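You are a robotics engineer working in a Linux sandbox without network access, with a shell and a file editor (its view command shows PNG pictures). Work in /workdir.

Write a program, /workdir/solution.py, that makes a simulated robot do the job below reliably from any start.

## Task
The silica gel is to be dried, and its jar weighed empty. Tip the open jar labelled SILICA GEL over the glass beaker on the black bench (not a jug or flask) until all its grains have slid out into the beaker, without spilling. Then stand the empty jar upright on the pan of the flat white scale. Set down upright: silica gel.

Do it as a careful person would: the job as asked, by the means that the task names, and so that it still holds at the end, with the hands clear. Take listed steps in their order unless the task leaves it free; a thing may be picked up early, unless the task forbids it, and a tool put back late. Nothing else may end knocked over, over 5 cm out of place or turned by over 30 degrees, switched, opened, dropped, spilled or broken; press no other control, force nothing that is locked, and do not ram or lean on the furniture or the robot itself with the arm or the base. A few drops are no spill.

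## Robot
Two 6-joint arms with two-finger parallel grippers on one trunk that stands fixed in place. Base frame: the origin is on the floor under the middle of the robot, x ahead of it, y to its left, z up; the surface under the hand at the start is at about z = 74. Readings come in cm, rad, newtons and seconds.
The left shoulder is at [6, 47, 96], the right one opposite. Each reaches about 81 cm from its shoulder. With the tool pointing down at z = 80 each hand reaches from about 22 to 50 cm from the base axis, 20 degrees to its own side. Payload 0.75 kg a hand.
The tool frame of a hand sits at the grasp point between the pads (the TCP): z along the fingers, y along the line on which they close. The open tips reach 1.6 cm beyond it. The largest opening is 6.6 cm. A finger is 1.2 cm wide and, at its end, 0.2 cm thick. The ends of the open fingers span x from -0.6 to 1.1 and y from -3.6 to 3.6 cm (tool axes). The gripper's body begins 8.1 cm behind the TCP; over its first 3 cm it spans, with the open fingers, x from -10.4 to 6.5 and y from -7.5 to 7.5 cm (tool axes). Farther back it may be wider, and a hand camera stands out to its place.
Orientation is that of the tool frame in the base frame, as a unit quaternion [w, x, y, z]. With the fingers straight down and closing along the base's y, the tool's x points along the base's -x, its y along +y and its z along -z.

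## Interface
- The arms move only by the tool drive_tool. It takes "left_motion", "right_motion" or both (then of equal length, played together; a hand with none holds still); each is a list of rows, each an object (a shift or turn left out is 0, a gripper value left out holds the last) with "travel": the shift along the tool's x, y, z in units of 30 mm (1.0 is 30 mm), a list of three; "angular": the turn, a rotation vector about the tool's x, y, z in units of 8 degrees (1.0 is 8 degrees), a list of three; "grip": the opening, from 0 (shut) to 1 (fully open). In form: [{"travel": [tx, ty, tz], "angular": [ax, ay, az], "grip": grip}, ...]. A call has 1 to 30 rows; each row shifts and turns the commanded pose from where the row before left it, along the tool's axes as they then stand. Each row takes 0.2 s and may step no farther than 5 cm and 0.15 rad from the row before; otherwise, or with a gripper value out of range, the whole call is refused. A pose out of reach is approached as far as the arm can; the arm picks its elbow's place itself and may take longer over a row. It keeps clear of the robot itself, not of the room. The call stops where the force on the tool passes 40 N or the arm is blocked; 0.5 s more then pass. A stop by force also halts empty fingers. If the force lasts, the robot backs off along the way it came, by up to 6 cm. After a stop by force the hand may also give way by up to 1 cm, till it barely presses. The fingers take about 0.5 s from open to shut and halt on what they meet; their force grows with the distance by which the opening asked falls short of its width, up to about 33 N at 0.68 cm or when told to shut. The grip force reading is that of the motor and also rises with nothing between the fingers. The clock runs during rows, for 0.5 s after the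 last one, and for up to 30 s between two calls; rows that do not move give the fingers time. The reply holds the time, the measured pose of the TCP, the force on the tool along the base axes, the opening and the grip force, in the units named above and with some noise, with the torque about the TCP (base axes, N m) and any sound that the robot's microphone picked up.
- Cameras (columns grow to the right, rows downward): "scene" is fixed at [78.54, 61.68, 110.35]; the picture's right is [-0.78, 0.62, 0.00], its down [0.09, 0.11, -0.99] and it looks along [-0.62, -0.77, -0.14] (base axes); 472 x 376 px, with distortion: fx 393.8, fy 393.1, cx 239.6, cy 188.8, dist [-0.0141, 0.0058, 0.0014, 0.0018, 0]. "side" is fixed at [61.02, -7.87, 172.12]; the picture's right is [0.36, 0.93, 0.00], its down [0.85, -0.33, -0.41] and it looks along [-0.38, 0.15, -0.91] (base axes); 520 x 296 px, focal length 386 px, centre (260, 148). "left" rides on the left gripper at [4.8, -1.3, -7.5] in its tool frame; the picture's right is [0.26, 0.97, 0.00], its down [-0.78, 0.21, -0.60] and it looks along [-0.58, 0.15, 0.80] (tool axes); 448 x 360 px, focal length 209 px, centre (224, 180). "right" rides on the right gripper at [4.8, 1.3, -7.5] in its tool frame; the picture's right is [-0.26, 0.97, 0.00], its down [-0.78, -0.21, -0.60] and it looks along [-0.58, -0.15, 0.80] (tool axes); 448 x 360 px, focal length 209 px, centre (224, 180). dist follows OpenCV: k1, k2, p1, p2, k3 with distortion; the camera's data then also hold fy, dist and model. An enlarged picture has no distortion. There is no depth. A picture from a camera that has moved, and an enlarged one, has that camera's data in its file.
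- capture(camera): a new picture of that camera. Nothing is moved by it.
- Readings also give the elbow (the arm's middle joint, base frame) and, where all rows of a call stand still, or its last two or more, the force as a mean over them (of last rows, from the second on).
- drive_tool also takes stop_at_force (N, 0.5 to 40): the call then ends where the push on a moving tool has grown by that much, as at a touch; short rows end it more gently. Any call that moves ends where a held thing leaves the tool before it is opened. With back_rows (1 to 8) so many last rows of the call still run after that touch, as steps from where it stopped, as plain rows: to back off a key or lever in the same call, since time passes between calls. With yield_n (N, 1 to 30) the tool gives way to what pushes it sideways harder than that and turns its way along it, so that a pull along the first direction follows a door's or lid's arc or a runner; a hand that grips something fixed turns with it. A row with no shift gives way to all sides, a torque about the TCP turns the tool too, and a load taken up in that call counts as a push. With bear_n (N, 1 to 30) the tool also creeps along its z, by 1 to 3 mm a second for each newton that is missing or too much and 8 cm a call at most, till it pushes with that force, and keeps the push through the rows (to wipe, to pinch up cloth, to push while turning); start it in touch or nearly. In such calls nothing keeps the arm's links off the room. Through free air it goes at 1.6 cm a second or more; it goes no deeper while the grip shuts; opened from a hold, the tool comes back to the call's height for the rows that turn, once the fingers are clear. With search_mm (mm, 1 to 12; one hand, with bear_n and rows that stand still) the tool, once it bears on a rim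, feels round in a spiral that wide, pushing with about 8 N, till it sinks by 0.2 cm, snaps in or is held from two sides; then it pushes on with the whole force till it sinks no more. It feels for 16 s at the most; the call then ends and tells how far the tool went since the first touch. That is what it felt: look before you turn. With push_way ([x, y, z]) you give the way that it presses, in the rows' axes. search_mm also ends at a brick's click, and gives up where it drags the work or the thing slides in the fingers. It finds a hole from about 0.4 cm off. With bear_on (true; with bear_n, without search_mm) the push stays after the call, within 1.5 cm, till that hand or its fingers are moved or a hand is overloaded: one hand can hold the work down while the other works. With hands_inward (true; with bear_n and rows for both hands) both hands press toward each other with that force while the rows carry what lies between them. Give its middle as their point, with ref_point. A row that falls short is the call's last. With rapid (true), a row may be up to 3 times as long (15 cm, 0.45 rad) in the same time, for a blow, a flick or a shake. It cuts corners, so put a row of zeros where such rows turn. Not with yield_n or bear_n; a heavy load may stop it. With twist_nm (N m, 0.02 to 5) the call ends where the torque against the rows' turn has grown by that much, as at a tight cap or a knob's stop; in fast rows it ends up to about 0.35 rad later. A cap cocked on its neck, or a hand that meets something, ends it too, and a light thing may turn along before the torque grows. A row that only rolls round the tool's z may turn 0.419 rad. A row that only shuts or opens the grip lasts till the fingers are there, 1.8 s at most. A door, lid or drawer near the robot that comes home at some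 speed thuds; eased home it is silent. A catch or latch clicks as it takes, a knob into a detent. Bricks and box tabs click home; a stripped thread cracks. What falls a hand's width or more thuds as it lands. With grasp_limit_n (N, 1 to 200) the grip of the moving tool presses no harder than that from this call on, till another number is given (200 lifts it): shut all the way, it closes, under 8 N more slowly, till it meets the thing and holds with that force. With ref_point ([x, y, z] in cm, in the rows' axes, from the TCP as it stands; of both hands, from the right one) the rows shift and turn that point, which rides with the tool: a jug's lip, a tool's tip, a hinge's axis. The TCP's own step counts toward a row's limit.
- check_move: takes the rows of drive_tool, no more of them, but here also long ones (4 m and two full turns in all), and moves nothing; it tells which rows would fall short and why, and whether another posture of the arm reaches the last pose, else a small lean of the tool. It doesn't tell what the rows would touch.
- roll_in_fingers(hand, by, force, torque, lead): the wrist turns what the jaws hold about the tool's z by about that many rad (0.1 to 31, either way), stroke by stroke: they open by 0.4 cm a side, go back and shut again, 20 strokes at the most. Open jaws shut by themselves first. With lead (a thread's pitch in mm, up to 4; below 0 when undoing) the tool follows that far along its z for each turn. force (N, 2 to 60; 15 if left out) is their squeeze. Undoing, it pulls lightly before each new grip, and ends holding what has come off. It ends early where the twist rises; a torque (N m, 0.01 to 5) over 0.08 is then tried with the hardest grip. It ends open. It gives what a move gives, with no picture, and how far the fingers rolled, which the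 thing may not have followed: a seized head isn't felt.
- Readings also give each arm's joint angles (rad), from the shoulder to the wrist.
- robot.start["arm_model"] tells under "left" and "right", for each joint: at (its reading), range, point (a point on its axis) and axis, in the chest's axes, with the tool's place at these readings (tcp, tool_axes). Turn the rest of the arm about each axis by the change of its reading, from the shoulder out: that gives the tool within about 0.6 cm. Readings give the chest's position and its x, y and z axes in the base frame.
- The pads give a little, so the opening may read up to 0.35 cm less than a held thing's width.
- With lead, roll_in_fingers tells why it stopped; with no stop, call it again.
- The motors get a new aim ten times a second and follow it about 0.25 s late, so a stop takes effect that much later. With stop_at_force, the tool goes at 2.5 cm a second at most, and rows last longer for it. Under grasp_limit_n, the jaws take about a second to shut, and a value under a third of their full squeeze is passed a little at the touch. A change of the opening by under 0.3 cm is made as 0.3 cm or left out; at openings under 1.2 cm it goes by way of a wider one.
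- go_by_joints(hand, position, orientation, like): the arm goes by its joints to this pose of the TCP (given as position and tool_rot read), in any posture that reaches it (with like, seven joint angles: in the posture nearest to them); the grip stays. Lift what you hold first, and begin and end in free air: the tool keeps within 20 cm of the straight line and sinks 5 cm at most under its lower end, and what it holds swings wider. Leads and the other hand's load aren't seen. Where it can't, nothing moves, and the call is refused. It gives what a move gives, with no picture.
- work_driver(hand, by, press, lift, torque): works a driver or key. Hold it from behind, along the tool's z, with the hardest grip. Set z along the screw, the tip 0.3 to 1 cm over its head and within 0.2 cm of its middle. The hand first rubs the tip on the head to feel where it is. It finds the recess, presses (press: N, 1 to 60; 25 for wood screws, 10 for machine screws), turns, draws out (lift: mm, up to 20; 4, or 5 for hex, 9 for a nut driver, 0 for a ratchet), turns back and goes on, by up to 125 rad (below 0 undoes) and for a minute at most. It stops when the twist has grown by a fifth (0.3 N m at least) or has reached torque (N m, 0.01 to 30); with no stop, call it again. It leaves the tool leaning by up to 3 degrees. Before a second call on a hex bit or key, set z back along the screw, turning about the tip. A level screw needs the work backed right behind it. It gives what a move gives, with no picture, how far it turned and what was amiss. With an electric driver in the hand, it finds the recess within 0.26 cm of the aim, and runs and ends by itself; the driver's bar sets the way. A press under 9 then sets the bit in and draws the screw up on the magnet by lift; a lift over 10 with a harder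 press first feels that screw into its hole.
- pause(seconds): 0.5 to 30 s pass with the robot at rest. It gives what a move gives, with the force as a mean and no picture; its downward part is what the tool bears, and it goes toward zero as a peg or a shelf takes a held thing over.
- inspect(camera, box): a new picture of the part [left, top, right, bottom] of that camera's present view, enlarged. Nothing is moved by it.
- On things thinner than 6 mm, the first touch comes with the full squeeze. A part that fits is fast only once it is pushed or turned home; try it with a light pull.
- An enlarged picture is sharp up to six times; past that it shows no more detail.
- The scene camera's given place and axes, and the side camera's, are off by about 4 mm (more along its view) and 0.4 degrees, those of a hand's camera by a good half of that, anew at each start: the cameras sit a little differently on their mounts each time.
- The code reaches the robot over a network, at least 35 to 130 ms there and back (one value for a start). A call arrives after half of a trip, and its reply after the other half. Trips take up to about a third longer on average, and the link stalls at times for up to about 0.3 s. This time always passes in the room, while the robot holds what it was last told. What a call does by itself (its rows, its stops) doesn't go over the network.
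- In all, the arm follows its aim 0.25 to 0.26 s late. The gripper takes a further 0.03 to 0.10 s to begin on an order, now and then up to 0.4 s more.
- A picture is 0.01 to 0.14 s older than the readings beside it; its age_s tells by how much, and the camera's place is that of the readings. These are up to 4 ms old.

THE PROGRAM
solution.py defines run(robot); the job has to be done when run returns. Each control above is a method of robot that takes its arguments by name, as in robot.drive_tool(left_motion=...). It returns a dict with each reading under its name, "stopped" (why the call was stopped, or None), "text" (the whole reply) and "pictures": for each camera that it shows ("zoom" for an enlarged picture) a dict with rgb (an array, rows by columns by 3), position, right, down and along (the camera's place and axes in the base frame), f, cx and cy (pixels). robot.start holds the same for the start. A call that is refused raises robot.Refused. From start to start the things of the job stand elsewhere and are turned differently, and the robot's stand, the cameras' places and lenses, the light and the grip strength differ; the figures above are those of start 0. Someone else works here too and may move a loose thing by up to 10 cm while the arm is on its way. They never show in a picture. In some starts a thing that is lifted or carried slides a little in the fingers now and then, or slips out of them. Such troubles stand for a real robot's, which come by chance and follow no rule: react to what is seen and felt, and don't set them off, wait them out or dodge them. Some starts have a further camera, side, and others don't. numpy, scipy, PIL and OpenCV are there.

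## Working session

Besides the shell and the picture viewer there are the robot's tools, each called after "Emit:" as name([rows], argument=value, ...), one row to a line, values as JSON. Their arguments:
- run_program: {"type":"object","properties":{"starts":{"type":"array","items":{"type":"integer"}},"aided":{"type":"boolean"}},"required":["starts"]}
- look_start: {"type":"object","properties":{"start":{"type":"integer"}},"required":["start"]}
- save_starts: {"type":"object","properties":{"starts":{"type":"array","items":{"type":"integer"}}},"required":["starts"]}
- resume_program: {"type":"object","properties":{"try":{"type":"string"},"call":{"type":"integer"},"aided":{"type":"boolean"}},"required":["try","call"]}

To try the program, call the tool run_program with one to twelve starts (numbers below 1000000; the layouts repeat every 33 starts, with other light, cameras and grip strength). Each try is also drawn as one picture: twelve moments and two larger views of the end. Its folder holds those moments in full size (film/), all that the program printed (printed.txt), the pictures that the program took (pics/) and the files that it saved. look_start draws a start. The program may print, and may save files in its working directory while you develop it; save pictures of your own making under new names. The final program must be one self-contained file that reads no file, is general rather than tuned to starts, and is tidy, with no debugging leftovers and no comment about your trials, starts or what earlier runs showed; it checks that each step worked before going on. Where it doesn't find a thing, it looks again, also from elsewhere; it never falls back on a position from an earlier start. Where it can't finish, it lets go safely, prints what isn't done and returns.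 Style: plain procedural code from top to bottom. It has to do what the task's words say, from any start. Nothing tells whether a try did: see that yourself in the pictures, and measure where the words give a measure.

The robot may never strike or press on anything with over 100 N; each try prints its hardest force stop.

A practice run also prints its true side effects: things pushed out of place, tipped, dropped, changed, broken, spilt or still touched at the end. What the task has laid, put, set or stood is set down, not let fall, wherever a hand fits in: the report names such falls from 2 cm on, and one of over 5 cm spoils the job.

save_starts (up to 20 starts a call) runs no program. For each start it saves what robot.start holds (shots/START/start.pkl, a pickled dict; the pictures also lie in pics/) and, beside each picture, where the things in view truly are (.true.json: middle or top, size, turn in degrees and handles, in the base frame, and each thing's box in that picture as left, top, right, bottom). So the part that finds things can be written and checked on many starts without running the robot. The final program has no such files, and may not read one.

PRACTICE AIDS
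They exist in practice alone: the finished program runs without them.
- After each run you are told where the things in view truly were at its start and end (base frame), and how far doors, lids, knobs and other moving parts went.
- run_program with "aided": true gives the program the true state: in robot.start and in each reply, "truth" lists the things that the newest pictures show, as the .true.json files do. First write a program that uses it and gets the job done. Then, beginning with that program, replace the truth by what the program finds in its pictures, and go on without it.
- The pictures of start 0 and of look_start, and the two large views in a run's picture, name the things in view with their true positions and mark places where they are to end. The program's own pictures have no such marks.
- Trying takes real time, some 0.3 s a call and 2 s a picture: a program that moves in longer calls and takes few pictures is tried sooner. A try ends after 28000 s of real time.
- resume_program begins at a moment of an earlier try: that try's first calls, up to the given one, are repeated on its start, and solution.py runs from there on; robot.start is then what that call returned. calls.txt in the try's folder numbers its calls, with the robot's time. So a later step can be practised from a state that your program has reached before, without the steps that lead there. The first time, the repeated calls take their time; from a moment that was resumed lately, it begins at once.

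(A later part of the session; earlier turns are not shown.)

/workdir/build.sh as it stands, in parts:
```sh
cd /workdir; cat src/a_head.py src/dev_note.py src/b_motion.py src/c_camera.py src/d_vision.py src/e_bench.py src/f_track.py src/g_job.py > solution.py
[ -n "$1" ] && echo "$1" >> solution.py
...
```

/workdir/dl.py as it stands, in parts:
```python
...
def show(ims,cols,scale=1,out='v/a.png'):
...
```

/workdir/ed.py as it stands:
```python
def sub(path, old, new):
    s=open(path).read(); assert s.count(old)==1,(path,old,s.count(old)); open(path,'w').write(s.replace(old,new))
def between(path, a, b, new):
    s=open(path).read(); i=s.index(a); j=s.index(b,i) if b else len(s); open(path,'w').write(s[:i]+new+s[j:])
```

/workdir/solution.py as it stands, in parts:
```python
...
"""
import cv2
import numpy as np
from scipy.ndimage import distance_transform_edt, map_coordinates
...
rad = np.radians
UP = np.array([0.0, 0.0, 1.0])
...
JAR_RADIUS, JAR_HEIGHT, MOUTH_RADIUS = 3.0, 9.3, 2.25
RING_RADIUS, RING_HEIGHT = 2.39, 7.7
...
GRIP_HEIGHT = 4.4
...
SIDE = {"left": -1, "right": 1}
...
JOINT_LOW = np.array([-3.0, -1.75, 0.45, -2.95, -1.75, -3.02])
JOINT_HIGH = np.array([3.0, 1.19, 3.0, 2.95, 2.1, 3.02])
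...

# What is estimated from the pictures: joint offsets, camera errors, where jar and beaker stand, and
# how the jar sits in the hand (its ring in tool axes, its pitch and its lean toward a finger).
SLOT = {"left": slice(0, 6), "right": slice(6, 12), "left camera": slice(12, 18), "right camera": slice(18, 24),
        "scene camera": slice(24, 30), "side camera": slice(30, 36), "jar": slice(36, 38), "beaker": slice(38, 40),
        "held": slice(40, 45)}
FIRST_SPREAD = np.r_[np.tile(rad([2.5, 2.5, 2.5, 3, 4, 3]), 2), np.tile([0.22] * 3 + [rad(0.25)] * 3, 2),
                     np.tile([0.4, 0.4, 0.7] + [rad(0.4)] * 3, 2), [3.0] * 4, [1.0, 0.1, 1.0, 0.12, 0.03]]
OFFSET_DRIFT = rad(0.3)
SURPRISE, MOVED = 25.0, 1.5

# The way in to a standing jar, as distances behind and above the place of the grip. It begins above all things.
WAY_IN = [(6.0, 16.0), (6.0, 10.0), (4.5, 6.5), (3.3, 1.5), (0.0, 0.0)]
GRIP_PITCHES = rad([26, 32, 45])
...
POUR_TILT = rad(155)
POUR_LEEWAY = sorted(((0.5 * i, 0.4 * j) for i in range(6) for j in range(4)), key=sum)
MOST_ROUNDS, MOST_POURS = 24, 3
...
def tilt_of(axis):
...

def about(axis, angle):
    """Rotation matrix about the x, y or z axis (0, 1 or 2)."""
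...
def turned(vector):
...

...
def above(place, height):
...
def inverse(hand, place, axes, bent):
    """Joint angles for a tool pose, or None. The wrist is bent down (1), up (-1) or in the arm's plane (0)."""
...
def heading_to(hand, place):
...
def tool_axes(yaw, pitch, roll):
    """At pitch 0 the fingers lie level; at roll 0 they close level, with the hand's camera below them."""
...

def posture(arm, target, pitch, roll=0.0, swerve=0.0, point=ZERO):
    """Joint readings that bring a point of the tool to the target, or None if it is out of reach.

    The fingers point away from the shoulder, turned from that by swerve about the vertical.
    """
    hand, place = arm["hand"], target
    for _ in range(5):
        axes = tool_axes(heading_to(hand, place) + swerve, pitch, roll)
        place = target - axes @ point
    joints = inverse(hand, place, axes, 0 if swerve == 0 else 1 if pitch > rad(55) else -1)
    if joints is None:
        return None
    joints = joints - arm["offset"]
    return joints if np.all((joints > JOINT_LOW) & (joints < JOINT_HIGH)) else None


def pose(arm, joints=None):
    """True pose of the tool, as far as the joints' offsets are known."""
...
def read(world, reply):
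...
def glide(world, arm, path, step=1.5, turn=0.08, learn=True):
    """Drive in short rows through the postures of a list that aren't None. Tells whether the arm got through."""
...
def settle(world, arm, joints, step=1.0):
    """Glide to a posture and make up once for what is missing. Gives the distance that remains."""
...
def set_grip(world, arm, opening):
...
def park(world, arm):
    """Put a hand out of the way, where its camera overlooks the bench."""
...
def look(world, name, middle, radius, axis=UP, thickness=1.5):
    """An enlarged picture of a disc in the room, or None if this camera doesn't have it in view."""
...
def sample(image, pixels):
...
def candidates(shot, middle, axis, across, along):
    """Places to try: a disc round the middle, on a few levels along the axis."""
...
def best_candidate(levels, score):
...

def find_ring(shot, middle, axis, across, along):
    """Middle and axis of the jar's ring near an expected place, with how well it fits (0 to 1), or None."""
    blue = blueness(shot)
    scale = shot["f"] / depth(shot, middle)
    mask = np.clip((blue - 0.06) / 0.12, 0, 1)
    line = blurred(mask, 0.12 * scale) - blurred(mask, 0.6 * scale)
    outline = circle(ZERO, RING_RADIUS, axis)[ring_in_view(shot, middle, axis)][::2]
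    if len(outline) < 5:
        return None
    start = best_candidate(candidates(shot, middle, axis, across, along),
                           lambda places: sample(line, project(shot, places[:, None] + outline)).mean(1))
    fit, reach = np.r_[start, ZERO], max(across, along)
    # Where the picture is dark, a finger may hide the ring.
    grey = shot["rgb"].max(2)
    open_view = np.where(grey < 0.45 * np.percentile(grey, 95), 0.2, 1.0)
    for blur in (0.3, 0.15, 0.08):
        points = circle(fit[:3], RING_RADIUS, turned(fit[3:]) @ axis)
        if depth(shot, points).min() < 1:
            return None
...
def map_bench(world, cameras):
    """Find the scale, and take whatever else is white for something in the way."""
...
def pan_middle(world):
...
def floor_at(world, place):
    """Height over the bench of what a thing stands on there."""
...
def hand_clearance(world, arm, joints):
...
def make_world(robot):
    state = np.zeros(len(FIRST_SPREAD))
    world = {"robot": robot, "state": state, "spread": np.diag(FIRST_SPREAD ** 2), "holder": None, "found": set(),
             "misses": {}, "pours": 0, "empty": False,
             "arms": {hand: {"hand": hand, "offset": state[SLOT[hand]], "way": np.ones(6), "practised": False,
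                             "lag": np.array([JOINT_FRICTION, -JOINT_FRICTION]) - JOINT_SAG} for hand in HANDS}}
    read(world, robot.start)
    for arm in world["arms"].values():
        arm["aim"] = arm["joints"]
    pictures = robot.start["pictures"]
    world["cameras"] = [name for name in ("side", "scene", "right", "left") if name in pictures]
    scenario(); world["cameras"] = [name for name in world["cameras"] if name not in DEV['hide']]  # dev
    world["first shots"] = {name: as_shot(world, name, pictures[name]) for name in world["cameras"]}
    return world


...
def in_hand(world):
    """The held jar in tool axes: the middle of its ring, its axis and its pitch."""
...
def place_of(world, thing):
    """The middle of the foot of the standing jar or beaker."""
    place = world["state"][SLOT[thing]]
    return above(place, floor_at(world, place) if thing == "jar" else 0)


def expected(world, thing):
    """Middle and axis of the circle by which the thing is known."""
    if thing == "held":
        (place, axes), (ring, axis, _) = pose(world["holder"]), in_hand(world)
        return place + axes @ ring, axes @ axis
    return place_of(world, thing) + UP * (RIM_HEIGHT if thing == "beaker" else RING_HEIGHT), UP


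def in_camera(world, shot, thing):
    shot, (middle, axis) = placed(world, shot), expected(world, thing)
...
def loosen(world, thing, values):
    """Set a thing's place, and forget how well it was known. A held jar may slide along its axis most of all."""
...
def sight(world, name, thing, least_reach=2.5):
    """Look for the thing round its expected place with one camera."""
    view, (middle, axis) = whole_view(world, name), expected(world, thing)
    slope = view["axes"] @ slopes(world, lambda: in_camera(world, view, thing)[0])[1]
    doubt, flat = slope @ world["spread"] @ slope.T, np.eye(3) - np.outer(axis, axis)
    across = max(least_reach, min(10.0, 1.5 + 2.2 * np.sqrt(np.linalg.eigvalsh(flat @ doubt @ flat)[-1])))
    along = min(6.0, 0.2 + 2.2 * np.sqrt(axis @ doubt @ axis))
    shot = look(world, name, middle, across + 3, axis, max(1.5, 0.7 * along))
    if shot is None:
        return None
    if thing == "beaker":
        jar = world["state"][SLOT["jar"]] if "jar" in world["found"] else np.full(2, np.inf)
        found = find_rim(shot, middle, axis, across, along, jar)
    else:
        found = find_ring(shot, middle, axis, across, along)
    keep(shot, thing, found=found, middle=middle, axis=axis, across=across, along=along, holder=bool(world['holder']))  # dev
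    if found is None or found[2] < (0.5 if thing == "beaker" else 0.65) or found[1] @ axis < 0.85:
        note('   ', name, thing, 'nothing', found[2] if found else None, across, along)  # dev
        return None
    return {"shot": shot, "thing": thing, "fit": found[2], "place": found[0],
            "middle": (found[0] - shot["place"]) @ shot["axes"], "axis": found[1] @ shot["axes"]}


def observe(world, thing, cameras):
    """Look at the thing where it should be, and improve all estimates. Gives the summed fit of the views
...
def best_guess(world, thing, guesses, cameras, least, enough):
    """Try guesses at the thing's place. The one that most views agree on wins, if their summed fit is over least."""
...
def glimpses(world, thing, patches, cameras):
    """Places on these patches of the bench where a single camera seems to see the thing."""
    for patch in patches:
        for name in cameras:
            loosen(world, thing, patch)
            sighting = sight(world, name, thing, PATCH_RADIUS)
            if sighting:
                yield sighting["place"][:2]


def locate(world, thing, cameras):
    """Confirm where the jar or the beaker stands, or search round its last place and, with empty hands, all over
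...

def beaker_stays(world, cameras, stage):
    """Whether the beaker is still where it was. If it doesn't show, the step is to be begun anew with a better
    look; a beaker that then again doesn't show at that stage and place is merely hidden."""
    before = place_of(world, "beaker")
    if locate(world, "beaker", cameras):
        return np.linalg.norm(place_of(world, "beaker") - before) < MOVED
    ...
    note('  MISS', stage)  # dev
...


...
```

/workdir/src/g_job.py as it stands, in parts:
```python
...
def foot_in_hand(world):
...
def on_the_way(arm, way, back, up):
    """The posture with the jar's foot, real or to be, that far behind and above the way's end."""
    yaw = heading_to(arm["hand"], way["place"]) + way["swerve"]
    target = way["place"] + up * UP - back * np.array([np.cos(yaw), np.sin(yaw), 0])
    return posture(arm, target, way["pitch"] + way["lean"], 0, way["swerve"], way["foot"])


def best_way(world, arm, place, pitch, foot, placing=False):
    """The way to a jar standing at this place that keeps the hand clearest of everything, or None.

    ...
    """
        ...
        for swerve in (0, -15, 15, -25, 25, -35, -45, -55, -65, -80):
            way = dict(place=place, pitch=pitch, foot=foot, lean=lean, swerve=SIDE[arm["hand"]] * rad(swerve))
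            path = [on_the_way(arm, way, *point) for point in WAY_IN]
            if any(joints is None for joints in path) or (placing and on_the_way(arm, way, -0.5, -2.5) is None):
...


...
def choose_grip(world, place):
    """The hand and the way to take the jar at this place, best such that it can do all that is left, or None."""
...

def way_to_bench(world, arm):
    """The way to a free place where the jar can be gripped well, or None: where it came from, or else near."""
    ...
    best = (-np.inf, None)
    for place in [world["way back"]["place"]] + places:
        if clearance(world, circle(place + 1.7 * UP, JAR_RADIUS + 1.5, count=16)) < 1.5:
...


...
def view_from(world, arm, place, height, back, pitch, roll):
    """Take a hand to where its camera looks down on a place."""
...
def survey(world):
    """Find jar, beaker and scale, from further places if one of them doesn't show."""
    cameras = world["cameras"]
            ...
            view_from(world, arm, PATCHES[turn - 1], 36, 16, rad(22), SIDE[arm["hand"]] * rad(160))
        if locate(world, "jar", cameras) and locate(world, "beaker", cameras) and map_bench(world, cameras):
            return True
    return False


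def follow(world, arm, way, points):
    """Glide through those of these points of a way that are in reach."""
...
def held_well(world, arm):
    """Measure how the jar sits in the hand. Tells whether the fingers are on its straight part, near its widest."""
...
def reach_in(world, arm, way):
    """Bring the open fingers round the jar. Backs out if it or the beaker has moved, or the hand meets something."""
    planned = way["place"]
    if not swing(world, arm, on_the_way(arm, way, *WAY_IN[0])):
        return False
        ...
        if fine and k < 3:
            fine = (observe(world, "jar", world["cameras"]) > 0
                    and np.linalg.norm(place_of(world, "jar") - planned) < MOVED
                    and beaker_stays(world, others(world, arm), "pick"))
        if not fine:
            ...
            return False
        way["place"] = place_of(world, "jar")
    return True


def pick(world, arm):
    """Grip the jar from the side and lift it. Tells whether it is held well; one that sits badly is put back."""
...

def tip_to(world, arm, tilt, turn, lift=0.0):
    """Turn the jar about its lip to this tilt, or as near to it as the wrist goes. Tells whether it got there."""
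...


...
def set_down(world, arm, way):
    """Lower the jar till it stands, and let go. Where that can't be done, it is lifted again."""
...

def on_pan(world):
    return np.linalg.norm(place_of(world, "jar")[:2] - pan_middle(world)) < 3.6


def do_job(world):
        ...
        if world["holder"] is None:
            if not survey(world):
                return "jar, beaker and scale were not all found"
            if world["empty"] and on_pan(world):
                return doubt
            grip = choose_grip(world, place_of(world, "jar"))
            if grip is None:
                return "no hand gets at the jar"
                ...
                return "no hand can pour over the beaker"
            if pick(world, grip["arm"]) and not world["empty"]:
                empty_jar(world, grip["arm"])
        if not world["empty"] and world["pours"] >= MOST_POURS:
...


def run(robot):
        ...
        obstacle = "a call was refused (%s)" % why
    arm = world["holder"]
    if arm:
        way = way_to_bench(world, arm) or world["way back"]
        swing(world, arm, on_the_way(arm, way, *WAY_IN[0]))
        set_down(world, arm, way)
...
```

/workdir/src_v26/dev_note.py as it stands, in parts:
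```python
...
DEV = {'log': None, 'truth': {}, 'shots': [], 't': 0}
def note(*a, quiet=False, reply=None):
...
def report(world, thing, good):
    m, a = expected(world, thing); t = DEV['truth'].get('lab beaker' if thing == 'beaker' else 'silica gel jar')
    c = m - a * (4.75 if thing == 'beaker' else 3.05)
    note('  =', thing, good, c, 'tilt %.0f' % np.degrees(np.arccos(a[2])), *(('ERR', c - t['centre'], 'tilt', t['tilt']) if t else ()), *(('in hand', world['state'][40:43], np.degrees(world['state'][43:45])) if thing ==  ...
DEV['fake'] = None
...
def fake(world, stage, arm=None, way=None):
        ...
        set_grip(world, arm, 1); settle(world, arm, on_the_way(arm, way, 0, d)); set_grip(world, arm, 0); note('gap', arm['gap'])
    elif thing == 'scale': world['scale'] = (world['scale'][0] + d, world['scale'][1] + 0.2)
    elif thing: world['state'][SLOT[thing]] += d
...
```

```bash
cd /workdir; cat > /tmp/e1.py <<'EOF'
import sys,glob
sys.path.insert(0,'/workdir')
from ed import sub, between
def S(old,new):
    hits=[p for p in glob.glob('/workdir/src/[a-g]_*.py') if old in open(p).read()]
    assert len(hits)==1,(old,hits)
    sub(hits[0],old,new)
S('''# What is estimated from the pictures: joint offsets, camera errors, where jar and beaker stand, and
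# how the jar sits in the hand (its ring in tool axes, its pitch and its lean toward a finger).''',
'''# What is estimated from the pictures: joint offsets, camera errors, where jar and beaker stand, how the jar
# sits in the hand (its ring in tool axes, its pitch and its lean toward a finger), and how it lies if it has
# fallen over (its middle and the heading of its mouth).''')
S('''"held": slice(40, 45)}''','''"held": slice(40, 45), "fallen": slice(45, 48)}''')
S('''[3.0] * 4, [1.0, 0.1, 1.0, 0.12, 0.03]]''','''[3.0] * 4, [1.0, 0.1, 1.0, 0.12, 0.03],
                     [3.0, 3.0, 0.4]]''')
S('# The way in to a standing jar, as distances','# The way in to the jar, as distances')
S('''def posture(arm, target''','''def readings_for(arm, place, axes, bent):
    """Joint readings for a true pose of the tool, or None if it is out of reach."""
    joints = inverse(arm["hand"], place, axes, bent)
    if joints is None:
        return None
    joints = joints - arm["offset"]
    return joints if np.all((joints > JOINT_LOW) & (joints < JOINT_HIGH)) else None


def posture(arm, target''')
S('''    hand, place = arm["hand"], target
    for _ in range(5):
        axes = tool_axes(heading_to(hand, place) + swerve, pitch, roll)
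        place = target - axes @ point
    joints = inverse(hand, place, axes, 0 if swerve == 0 else 1 if pitch > rad(55) else -1)
    if joints is None:
        return None
    joints = joints - arm["offset"]
    return joints if np.all((joints > JOINT_LOW) & (joints < JOINT_HIGH)) else None
''','''    place = target
    for _ in range(5):
        axes = tool_axes(heading_to(arm["hand"], place) + swerve, pitch, roll)
        place = target - axes @ point
    return readings_for(arm, place, axes, 0 if swerve == 0 else 1 if pitch > rad(55) else -1)
''')
S('''def find_ring(shot, middle, axis, across, along):''','''def find_ring(shot, middle, axis, normal, across, along):''')
S('''    start = best_candidate(candidates(shot, middle, axis, across, along),
                           lambda places: sample(line''','''    start = best_candidate(candidates(shot, middle, normal, across, along),
                           lambda places: sample(line''')
S('''    """The middle of the foot of the standing jar or beaker."""
    place = world["state"][SLOT[thing]]
    return above(place, floor_at(world, place) if thing == "jar" else 0)
''','''    """The middle of the foot of the standing jar or beaker; of the fallen jar, the middle of its body."""
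    place = world["state"][SLOT[thing]]
    return above(place, 0 if thing == "beaker" else floor_at(world, place) + JAR_RADIUS * (thing == "fallen"))
''')
S('''        return place + axes @ ring, axes @ axis
''','''        return place + axes @ ring, axes @ axis
    if thing == "fallen":
        axis = about(2, world["state"][SLOT[thing]][2])[:, 0]
        return place_of(world, thing) + (RING_HEIGHT - GRIP_HEIGHT) * axis, axis
''')
S('''    doubt, flat = slope @ world["spread"] @ slope.T, np.eye(3) - np.outer(axis, axis)
''','''    normal = axis if thing == "held" else UP
    doubt, flat = slope @ world["spread"] @ slope.T, np.eye(3) - np.outer(normal, normal)
''')
S('''    along = min(6.0, 0.2 + 2.2 * np.sqrt(axis @ doubt @ axis))
    shot = look(world, name, middle, across + 3, axis, max(1.5, 0.7 * along))
''','''    along = min(6.0, 0.2 + 2.2 * np.sqrt(normal @ doubt @ normal))
    shot = look(world, name, middle, across + 3, normal, max(3.5 if thing == "fallen" else 1.5, 0.7 * along))
''')
S('found = find_ring(shot, middle, axis, across, along)','found = find_ring(shot, middle, axis, normal, across, along)')
S('''                yield sighting["place"][:2]
''','''                yield np.r_[patch[:2] + (sighting["place"] - expected(world, thing)[0])[:2], patch[2:]]
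''')
S('''def beaker_stays(''','''def locate_fallen(world, cameras):
    """Confirm how the jar lies on its side, or search for it in all headings round the place where it last was."""
    if "fallen" in world["found"] and observe(world, "fallen", cameras) > 0:
        return True
    last = world["state"][SLOT["jar"]].copy()
    patches = [np.r_[last, heading] for heading in rad(np.arange(0, 360, 36)) if last.any()]
    if not best_guess(world, "fallen", glimpses(world, "fallen", patches, cameras), cameras, 1.4, np.inf):
        return False
    print("The jar has fallen over.")
    loosen(world, "jar", place_of(world, "fallen")[:2])
    world["found"] = world["found"] - {"jar"} | {"fallen"}
    return True


def beaker_stays(''')
S('''    """The posture with the jar's foot, real or to be, that far behind and above the way's end."""
''','''    """The posture with the jar's foot, real or to be, that far behind and above the way's end.

    The way to a fallen jar ends at its middle, and comes from the side of its mouth.
    """
    if way["thing"] == "fallen":
        return readings_for(arm, way["place"] + up * UP + back * way["axis"], way["axes"], 1)
''')
S('''            way = dict(place=place, pitch=pitch, foot=foot, lean=lean, swerve=SIDE[arm["hand"]] * rad(swerve))
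''','''            way = {"thing": "jar", "place": place, "pitch": pitch, "foot": foot, "lean": lean,
                   "swerve": SIDE[arm["hand"]] * rad(swerve)}
''')
S('''def way_to_bench(''','''def way_to_fallen(world):
    """The hand and the way to take the fallen jar from above and turn it upright without tipping it, or None."""
    place, axis = place_of(world, "fallen"), expected(world, "fallen")[1]
    best = None
    for arm, pitch, roll in product(world["arms"].values(), rad([20, 26, 33]), rad([0, 10, -10])):
        axes = turned(roll * axis) @ tool_axes(np.arctan2(-axis[1], -axis[0]), np.pi / 2 - pitch, np.pi)
        way = {"thing": "fallen", "arm": arm, "place": place, "axis": axis, "axes": axes,
               "upright": posture(arm, place + 6 * axis + 18 * UP, pitch)}
        path = [on_the_way(arm, way, *point) for point in WAY_IN]
        if any(joints is None for joints in path + [way["upright"]]) or abs(np.diff(path, axis=0)).max() > 1:
            continue
        turn = list(np.linspace(path[0], way["upright"], 10))
        room = min(hand_clearance(world, arm, joints) for joints in path + turn)
        steepest = max(tilt_of(pose(arm, joints)[1] @ (axis @ axes)) for joints in turn)
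        spare = min(0.2, (path - JOINT_LOW).min(), (JOINT_HIGH - path).min())
        way["merit"] = min(room, 1.2) + 5 * spare + 0.3 * arm["practised"] - 2 * abs(pitch - GRIP_PITCHES[0])
        if room > 0.4 and steepest < rad(100) and (best is None or way["merit"] > best["merit"]):
            best = way
    return best


def way_to_bench(''')
S('''    for place in [world["way back"]["place"]] + places:''','''    for place in [above(world["state"][SLOT["jar"]], 0)] + places:''')
S('''import cv2
import numpy as np''','''from itertools import product

import cv2
import numpy as np''')
S('''POUR_LEEWAY = sorted(((0.5 * i, 0.4 * j) for i in range(6) for j in range(4)), key=sum)''','''POUR_LEEWAY = sorted(product((0, 0.5, 1.0, 1.5, 2.0, 2.5), (0, 0.4, 0.8, 1.2)), key=sum)''')
S('''    """Find jar, beaker and scale, from further places if one of them doesn't show."""''',
'''    """Find jar, beaker and scale, from further places if one of them doesn't show. Gives "jar" for a jar that
    stands, "fallen" for one that lies, and None if something is missing."""''')
S('''        if locate(world, "jar", cameras) and locate(world, "beaker", cameras) and map_bench(world, cameras):
            return True
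    return False
''','''        thing = "jar" if locate(world, "jar", cameras) else "fallen" if locate_fallen(world, cameras) else None
        if thing and locate(world, "beaker", cameras) and map_bench(world, cameras):
            return thing
    return None
''')
S('''    planned = way["place"]
''','''    thing, planned = way["thing"], way["place"]
''')
S('''            fine = (observe(world, "jar", world["cameras"]) > 0
                    and np.linalg.norm(place_of(world, "jar") - planned) < MOVED
''','''            fine = (observe(world, thing, world["cameras"]) > 0
                    and np.linalg.norm(place_of(world, thing) - planned) < MOVED
''')
S('''        way["place"] = place_of(world, "jar")
''','''        way["place"] = place_of(world, thing)
''')
between('/workdir/src/g_job.py','def pick(world, arm):','def tip_to(','''def look_closely(world, arm, thing):
    """Put the other hand away and look at the jar from near. Tells whether it and the beaker are there."""
    cameras = world["cameras"]
    for other in world["arms"].values():
        if other is not arm:
            park(world, other)
    # Close views from two postures show how the joints are off, before the hand goes near anything.
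    if not arm["practised"]:
        view_from(world, arm, place_of(world, "beaker"), 25, 7, rad(22), SIDE[arm["hand"]] * rad(160))
        observe(world, thing, cameras)
        observe(world, "beaker", cameras)
        arm["practised"] = True
    view_from(world, arm, place_of(world, thing), 21, 11, rad(55), 0)
    seen = locate(world, thing, cameras) if thing == "jar" else locate_fallen(world, cameras)
    return seen and beaker_stays(world, cameras, "pick")


def take(world, arm, way):
    """Grip the jar by this way and lift it. Tells whether it is held well."""
    if not reach_in(world, arm, way):
        return False
    set_grip(world, arm, 0)
    note('gap', arm['gap'], DEV['truth'].get('silica gel jar'))  # dev
    if not 5.2 < arm["gap"] < 6.25:
        set_grip(world, arm, 1)
        follow(world, arm, way, WAY_IN[-2::-1])
        return False
    (place, axes), (ring, axis) = pose(arm), expected(world, way["thing"])
    ring, axis = (ring - place) @ axes, axis @ axes
    world["holder"] = arm
    world["found"] -= {"jar", "fallen"}
    loosen(world, "held", [ring[0], 0, ring[2], np.arctan2(-axis[2], -axis[0]), 0])
    fake(world, 'lift', arm, way)  # dev
    lifted = follow(world, arm, way, [(0, 3), (0, 9), WAY_IN[0]])
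    if fake(world, 'unchecked'): return True  # dev
    return held_well(world, arm) and lifted


def pick(world, arm):
    """Take the standing jar from the side. Tells whether it is held well; one that sits badly is put back."""
    fake(world, 'view')  # dev
    way = look_closely(world, arm, "jar") and choose_grip(world, place_of(world, "jar"))
    fake(world, 'reach')  # dev
    if way: note('grip', way['arm']['hand'], np.degrees([way['pitch'], way['swerve']]), way['merit'], way['useful'], 'offsets', np.degrees(arm['offset']))  # dev
    if not way or way["arm"] is not arm:
        return False
    world["way back"] = way
    if take(world, arm, way):
        if fake(world, 'topple', arm, way): return False  # dev
        return True
    if world["holder"]:
        print("The jar sits badly in the fingers and is put back.")
        way_back = best_way(world, arm, way["place"], in_hand(world)[2], foot_in_hand(world), placing=True)
        set_down(world, arm, way_back or way)
    return False


def pick_fallen(world, arm):
    """Take the fallen jar from above and turn it upright. Tells whether it is then held well."""
    way = look_closely(world, arm, "fallen") and way_to_fallen(world)
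    if way: note('fallen grip', way['arm']['hand'], way['place'], way['axis'], way['axis'] @ way['axes'], way['merit'], DEV['truth'].get('silica gel jar'))  # dev
    if not way or way["arm"] is not arm:
        return False
    take(world, arm, way)
    return world["holder"] is not None and glide(world, arm, [way["upright"]], 1.2, 0.1) and held_well(world, arm)


''')
S('''            if not survey(world):
                return "jar, beaker and scale were not all found"
            if world["empty"] and on_pan(world):
                return doubt
            grip = choose_grip(world, place_of(world, "jar"))
''','''            thing = survey(world)
            if thing is None:
                return "jar, beaker and scale were not all found"
            if world["empty"] and on_pan(world):
                return doubt
            grip = choose_grip(world, place_of(world, "jar")) if thing == "jar" else way_to_fallen(world)
''')
S('''            if pick(world, grip["arm"]) and not world["empty"]:
''','''            held = pick(world, grip["arm"]) if thing == "jar" else pick_fallen(world, grip["arm"])
            if held and not world["empty"]:
''')
S('''def on_pan(world):
    return np.linalg.norm(place_of(world, "jar")[:2] - pan_middle(world)) < 3.6
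''','''def on_pan(world):
    return "jar" in world["found"] and np.linalg.norm(place_of(world, "jar")[:2] - pan_middle(world)) < 3.6
''')
S('''    arm = world["holder"]
    if arm:
        way = way_to_bench(world, arm) or world["way back"]
''','''    arm = world["holder"]
    way = arm and (way_to_bench(world, arm) or world["way back"])
    if way:
''')
S('''"misses": {}, "pours": 0, "empty": False,''','''"way back": None, "misses": {}, "pours": 0, "empty": False,''')
sub('/workdir/src/dev_note.py','''    elif thing == 'scale':''','''    elif thing == 'lay': return lay(world, arm, *d)
    elif thing == 'scale':''')
open('/workdir/src/dev_note.py','a').write('''
def lay(world, arm, dx, dy, turn, drop=0.2):
    place = world['state'][SLOT['jar']] + [dx, dy]; pitch = in_hand(world)[2]
    for more in (0, 15, -15, 30, -30, 45, -45, 60, -60, 90, -90):
        h = heading_to(arm['hand'], place) + np.pi + rad(turn + more); axis = about(2, h)[:, 0]
        way = {'thing': 'fallen', 'place': above(place, 3), 'axis': axis, 'axes': tool_axes(h + np.pi, np.pi / 2 - pitch, np.pi)}
        path = [on_the_way(arm, way, *p) for p in WAY_IN + [(0, 6)]]
        up = posture(arm, way['place'] + 6 * axis + 18 * UP, pitch)
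        if any(q is None for q in path + [up]) or abs(np.diff(path, axis=0)).max() > 1 or min(hand_clearance(world, arm, q) for q in path) < 0.6: continue
        if max(tilt_of(pose(arm, q)[1] @ (axis @ way['axes'])) for q in np.linspace(path[0], up, 10)) < rad(98): break
    else:
        note('CANNOT LAY'); return False
    note('LAY', place, np.degrees(h))
    glide(world, arm, [up, path[0]], 1.2, 0.1); follow(world, arm, way, [(0, 6), (0, 2)]); settle(world, arm, on_the_way(arm, way, 0, drop))
    set_grip(world, arm, 1); follow(world, arm, way, [(0, 6), WAY_IN[0]])
    world['holder'] = None; loosen(world, 'jar', place + [4, -3]); return True
''')
sub('/workdir/src/dev_note.py',"c = m - a * (4.75 if thing == 'beaker' else 3.05)","c = m - a * (4.75 if thing == 'beaker' else 3.05)\n    if thing == 'fallen': note('  heading', np.degrees(world['state'][47]))")
EOF
python3 /tmp/e1.py && rm -rf /tmp/scen && mkdir /tmp/scen && sh build.sh "DEV['fake']=[{'topple':('lay',(-3,3,0))},{'topple':('lay',(-4,0,70))},{'topple':('lay',(-3,2,-70)),'hide':['side']},{'topple':('lay',(-3,0,30)),'hide':['side']}]" && python3 t9.py | head -3; grep -n "PATCHES, PATCH_RADIUS" solution.py
```

```text
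SCENARIO {'topple': ('lay', (-3, 3, 0))}
layout 8 right
   20 ### ### ### ### ### ### 
28:PATCHES, PATCH_RADIUS = [(48, 11), (48, -10), (48, 32)], 16.0
```

```bash
rm -rf /tmp/scen && mkdir /tmp/scen
```

```text
(no output)
```

Emit:
run_program(starts=[177240,145571,132014,181743], aided=true)

```text
start 177240: the program ran to its end; ended at 393 s after 582 calls; force stops 0; side effects: none; picture: runs/028_start177240/film.png
truly, at the start (base frame, cm): silica gel jar middle [44.7, 0.4, 78.6], turned -102.0 degrees; lab beaker middle [45.3, 19.8, 78.7], turned 159.0 degrees; bench scale pan top [32.3, -17.0, 75.8], turned -90.0 degrees; bench scale middle [30.5, -17.0, 74.9], turned -90.0 degrees; bench scale tare button middle [21.9, -22.5, 75.9], slid to -0.0 (shut 0.0, open 0.2); lab thermometer middle [21.0, 30.0, 74.5], turned -90.0 degrees; soapy water tray middle [47.8, -20.0, 76.1], turned -90.0 degrees; marker pen middle [55.5, 22.5, 74.9], turned -82.0 degrees; slit foam collar middle [66.5, -18.7, 90.7]; foam pad middle [66.2, -18.4, 88.2]
truly, at the end (base frame, cm): silica gel jar middle [32.4, -17.0, 80.4], turned -143.0 degrees; lab beaker middle [45.3, 19.8, 78.7], turned 159.0 degrees; bench scale pan top [32.3, -17.0, 75.8], turned -90.0 degrees; front organiser lid middle [59.7, 47.7, 89.6], turned to -0.0 degrees (shut 0.0, open 100.0); measuring jug middle [54.0, -45.0, 81.2], turned -70.0 degrees; bench scale tare button middle [21.9, -22.5, 75.9], slid to -0.0 (shut 0.0, open 0.2); lid middle [49.0, 56.0, 82.9], turned -90.0 degrees; lab thermometer middle [21.0, 30.0, 74.5], turned -90.0 degrees; bench scale middle [30.5, -17.0, 74.9], turned -90.0 degrees; water jug middle [28.5, -64.5, 84.5], turned -140.0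 degrees; soapy water tray middle [47.8, -20.0, 76.1], turned -90.0 degrees; second organiser lid middle [65.4, 47.7, 89.6], turned to -0.0 degrees (shut 0.0, open 100.0); slit foam collar middle [66.5, -18.7, 90.7]; silica sand jar middle [49.0, 56.0, 78.6], turned -90.0 degrees; foam pad middle [66.2, -18.4, 88.2]; ultrasonic cleaner lid middle [66.2, -19.6, 86.7], turned to -0.0 degrees (shut 0.0, open 100.0)
truly, parts that move: bench scale tare button slides from 0 (shut) to 2 (open) mm: -0 at the start, -0 to -0 on the way, -0 at the end; front organiser lid turns from 0 (shut) to 100 (open) degrees: -0 at the start, -0 to -0 on the way, -0 at the end; second organiser lid turns from 0 (shut) to 100 (open) degrees: -0 at the start, -0 to -0 on the way, -0 at the end; ultrasonic cleaner lid turns from 0 (shut) to 100 (open) degrees: -0 at the start, -0 to -0 on the way, -0 at the end; third organiser lid turns from 0 (shut) to 100 (open) degrees: -0 at the start, -0 to -0 on the way, -0 at the end; ultrasonic cleaner start key slides from 0 (shut) to 2 (open) mm: -0 at the start, -0 to -0 on the way, -0 at the end; spare valve knob turns from 0 (shut) to 180 (open) degrees: -0 at the start, -0 to -0 on the way, -0 at the end; rear organiser lid turns from 0 (shut) to 100 (open) degrees: -0 at the start, -0 to -0 on the way, -0 at the end
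SCENARIO {'topple': ('lay', (-4, 0, 70))}
The jar has fallen over.
The jar has slipped out of the fingers.
The jar has fallen over.
Done: the gel is poured and the jar stands on the scale.

start 145571: the program ran to its end; ended at 294 s after 362 calls; force stops 0; side effects: none; picture: runs/028_start145571/film.png
truly, at the start (base frame, cm): silica gel jar middle [43.2, -8.2, 78.6], turned 121.0 degrees; lab beaker middle [45.7, 2.5, 78.7], turned -157.0 degrees; bench scale pan top [32.3, -22.0, 75.8], turned -90.0 degrees; bench scale middle [30.5, -22.0, 74.9], turned -90.0 degrees; bench scale tare button middle [21.9, -27.5, 75.9], slid to -0.0 (shut 0.0, open 0.2); soapy water tray middle [47.8, -25.0, 76.1], turned -90.0 degrees; lab thermometer middle [21.0, 25.0, 74.5], turned -90.0 degrees; slit foam collar middle [66.5, -23.7, 90.7]; foam pad middle [66.2, -23.4, 88.2]; ultrasonic cleaner lid middle [66.2, -24.6, 86.7], turned to -0.0 degrees (shut 0.0, open 100.0); ultrasonic cleaner start key middle [65.4, -14.3, 81.5], slid to -0.0 (shut 0.0, open 0.2); marker pen middle [55.5, 17.5, 74.9], turned -82.0 degrees
truly, at the end (base frame, cm): silica gel jar middle [32.7, -21.5, 80.4], turned -155.0 degrees; lab beaker middle [45.7, 2.5, 78.7], turned -157.0 degrees; bench scale pan top [32.3, -22.0, 75.8], turned -90.0 degrees; front organiser lid middle [59.7, 42.7, 89.6], turned to -0.0 degrees (shut 0.0, open 100.0); lid middle [49.0, 51.0, 82.9], turned -90.0 degrees; bench scale tare button middle [21.9, -27.5, 75.9], slid to -0.0 (shut 0.0, open 0.2); bench scale middle [30.5, -22.0, 74.9], turned -90.0 degrees; measuring jug middle [54.0, -50.0, 81.2], turned -70.0 degrees; soapy water tray middle [47.8, -25.0, 76.1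], turned -90.0 degrees; lab thermometer middle [21.0, 25.0, 74.5], turned -90.0 degrees; second organiser lid middle [65.4, 42.7, 89.6], turned to -0.0 degrees (shut 0.0, open 100.0); slit foam collar middle [66.5, -23.7, 90.7]; silica sand jar middle [49.0, 51.0, 78.6], turned -90.0 degrees; foam pad middle [66.2, -23.4, 88.2]; ultrasonic cleaner lid middle [66.2, -24.6, 86.7], turned to -0.0 degrees (shut 0.0, open 100.0); third organiser lid middle [71.1, 42.7, 89.6], turned to -0.0 degrees (shut 0.0, open 100.0)
truly, parts that move: bench scale tare button slides from 0 (shut) to 2 (open) mm: -0 at the start, -0 to -0 on the way, -0 at the end; ultrasonic cleaner lid turns from 0 (shut) to 100 (open) degrees: -0 at the start, -0 to -0 on the way, -0 at the end; ultrasonic cleaner start key slides from 0 (shut) to 2 (open) mm: -0 at the start, -0 to -0 on the way, -0 at the end; front organiser lid turns from 0 (shut) to 100 (open) degrees: -0 at the start, -0 to -0 on the way, -0 at the end; second organiser lid turns from 0 (shut) to 100 (open) degrees: -0 at the start, -0 to -0 on the way, -0 at the end; third organiser lid turns from 0 (shut) to 100 (open) degrees: -0 at the start, -0 to -0 on the way, -0 at the end; spare valve knob turns from 0 (shut) to 180 (open) degrees: -0 at the start, -0 to -0 on the way, -0 at the end
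SCENARIO {'topple': ('lay', (-3, 0, 30)), 'hide': ['side']}
The jar has fallen over.
Done: the gel is poured and the jar stands on the scale.

start 132014: the program ran to its end; ended at 135 s after 171 calls; force stops 0; side effects: none; picture: runs/028_start132014/film.png
truly, at the start (base frame, cm): silica gel jar middle [48.2, -11.8, 78.6], turned -110.0 degrees; lab beaker middle [43.1, 23.9, 78.7], turned 99.0 degrees; bench scale pan top [32.3, -22.0, 75.8], turned -90.0 degrees; bench scale middle [30.5, -22.0, 74.9], turned -90.0 degrees; bench scale tare button middle [21.9, -27.5, 75.9], slid to -0.0 (shut 0.0, open 0.2); lab thermometer middle [21.0, 25.0, 74.5], turned -90.0 degrees; soapy water tray middle [47.8, -25.0, 76.1], turned -90.0 degrees; slit foam collar middle [66.5, -23.7, 90.7]; foam pad middle [66.2, -23.4, 88.2]; ultrasonic cleaner lid middle [66.2, -24.6, 86.7], turned to -0.0 degrees (shut 0.0, open 100.0); ultrasonic cleaner start key middle [65.4, -14.3, 81.5], slid to -0.0 (shut 0.0, open 0.2); marker pen middle [55.5, 17.5, 74.9], turned -82.0 degrees
truly, at the end (base frame, cm): silica gel jar middle [32.4, -21.4, 80.4], turned -125.0 degrees; lab beaker middle [43.1, 23.9, 78.7], turned 99.0 degrees; bench scale pan top [32.3, -22.0, 75.8], turned -90.0 degrees; front organiser lid middle [59.7, 42.7, 89.6], turned to -0.0 degrees (shut 0.0, open 100.0); lid middle [49.0, 51.0, 82.9], turned -90.0 degrees; bench scale tare button middle [21.9, -27.5, 75.9], slid to -0.0 (shut 0.0, open 0.2); bench scale middle [30.5, -22.0, 74.9], turned -90.0 degrees; measuring jug middle [54.0, -50.0, 81.2], turned -70.0 degrees; lab thermometer middle [21.0, 25.0, 74.5], turned -90.0 degrees; soapy water tray middle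 [47.8, -25.0, 76.1], turned -90.0 degrees; second organiser lid middle [65.4, 42.7, 89.6], turned to -0.0 degrees (shut 0.0, open 100.0); silica sand jar middle [49.0, 51.0, 78.6], turned -90.0 degrees; slit foam collar middle [66.5, -23.7, 90.7]; foam pad middle [66.2, -23.4, 88.2]; ultrasonic cleaner lid middle [66.2, -24.6, 86.7], turned to -0.0 degrees (shut 0.0, open 100.0); water jug middle [28.5, -69.5, 84.5], turned -140.0 degrees
truly, parts that move: bench scale tare button slides from 0 (shut) to 2 (open) mm: -0 at the start, -0 to -0 on the way, -0 at the end; ultrasonic cleaner lid turns from 0 (shut) to 100 (open) degrees: -0 at the start, -0 to -0 on the way, -0 at the end; ultrasonic cleaner start key slides from 0 (shut) to 2 (open) mm: -0 at the start, -0 to -0 on the way, -0 at the end; front organiser lid turns from 0 (shut) to 100 (open) degrees: -0 at the start, -0 to -0 on the way, -0 at the end; second organiser lid turns from 0 (shut) to 100 (open) degrees: -0 at the start, -0 to -0 on the way, -0 at the end; third organiser lid turns from 0 (shut) to 100 (open) degrees: -0 at the start, -0 to -0 on the way, -0 at the end; spare valve knob turns from 0 (shut) to 180 (open) degrees: -0 at the start, -0 to -0 on the way, -0 at the end; rear organiser lid turns from 0 (shut) to 100 (open) degrees: -0 at the start, -0 to -0 on the way, -0 at the end
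SCENARIO {'topple': ('lay', (-3, 3, 0))}
Done: the gel is poured and the jar stands on the scale.

start 181743: the program ran to its end; ended at 214 s after 273 calls; force stops 1, the hardest at 40 N; side effects: none; picture: runs/028_start181743/film.png
truly, at the start (base frame, cm): silica gel jar middle [45.4, 5.4, 78.6], turned 103.0 degrees; lab beaker middle [43.4, 23.0, 78.7], turned 24.0 degrees; bench scale pan top [32.3, -17.0, 75.8], turned -90.0 degrees; bench scale middle [30.5, -17.0, 74.9], turned -90.0 degrees; bench scale tare button middle [21.9, -22.5, 75.9], slid to -0.0 (shut 0.0, open 0.2); lab thermometer middle [21.0, 30.0, 74.5], turned -90.0 degrees; soapy water tray middle [47.8, -20.0, 76.1], turned -90.0 degrees; marker pen middle [55.5, 22.5, 74.9], turned -82.0 degrees; slit foam collar middle [66.5, -18.7, 90.7]; foam pad middle [66.2, -18.4, 88.2]
truly, at the end (base frame, cm): silica gel jar middle [32.9, -17.4, 80.4], turned 67.0 degrees; lab beaker middle [43.4, 23.0, 78.7], turned 24.0 degrees; bench scale pan top [32.3, -17.0, 75.8], turned -90.0 degrees; front organiser lid middle [59.7, 47.7, 89.6], turned to -0.0 degrees (shut 0.0, open 100.0); measuring jug middle [54.0, -45.0, 81.2], turned -70.0 degrees; bench scale tare button middle [21.9, -22.5, 75.9], slid to -0.0 (shut 0.0, open 0.2); lab thermometer middle [21.0, 30.0, 74.5], turned -90.0 degrees; lid middle [49.0, 56.0, 82.9], turned -90.0 degrees; bench scale middle [30.5, -17.0, 74.9], turned -90.0 degrees; water jug middle [28.5, -64.5, 84.5], turned -140.0 degrees; soapy water tray middle [47.8, -20.0, 76.1], turned -90.0 degrees; second organiser lid middle [65.4, 47.7, 89.6], turned to -0.0 degrees (shut 0.0, open 100.0); slit foam collar middle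 [66.5, -18.7, 90.7]; silica sand jar middle [49.0, 56.0, 78.6], turned -90.0 degrees; foam pad middle [66.2, -18.4, 88.2]; ultrasonic cleaner lid middle [66.2, -19.6, 86.7], turned to -0.0 degrees (shut 0.0, open 100.0)
truly, parts that move: bench scale tare button slides from 0 (shut) to 2 (open) mm: -0 at the start, -0 to -0 on the way, -0 at the end; front organiser lid turns from 0 (shut) to 100 (open) degrees: -0 at the start, -0 to -0 on the way, -0 at the end; second organiser lid turns from 0 (shut) to 100 (open) degrees: -0 at the start, -0 to -0 on the way, -0 at the end; ultrasonic cleaner lid turns from 0 (shut) to 100 (open) degrees: -0 at the start, -0 to -0 on the way, -0 at the end; third organiser lid turns from 0 (shut) to 100 (open) degrees: -0 at the start, -0 to -0 on the way, -0 at the end; ultrasonic cleaner start key slides from 0 (shut) to 2 (open) mm: -0 at the start, -0 to -0 on the way, -0 at the end; spare valve knob turns from 0 (shut) to 180 (open) degrees: -0 at the start, -0 to -0 on the way, -0 at the end; rear organiser lid turns from 0 (shut) to 100 (open) degrees: -0 at the start, -0 to -0 on the way, -0 at the end
SCENARIO {'topple': ('lay', (-3, 2, -70)), 'hide': ['side']}
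The jar has fallen over.
Done: the gel is poured and the jar stands on the scale.
```

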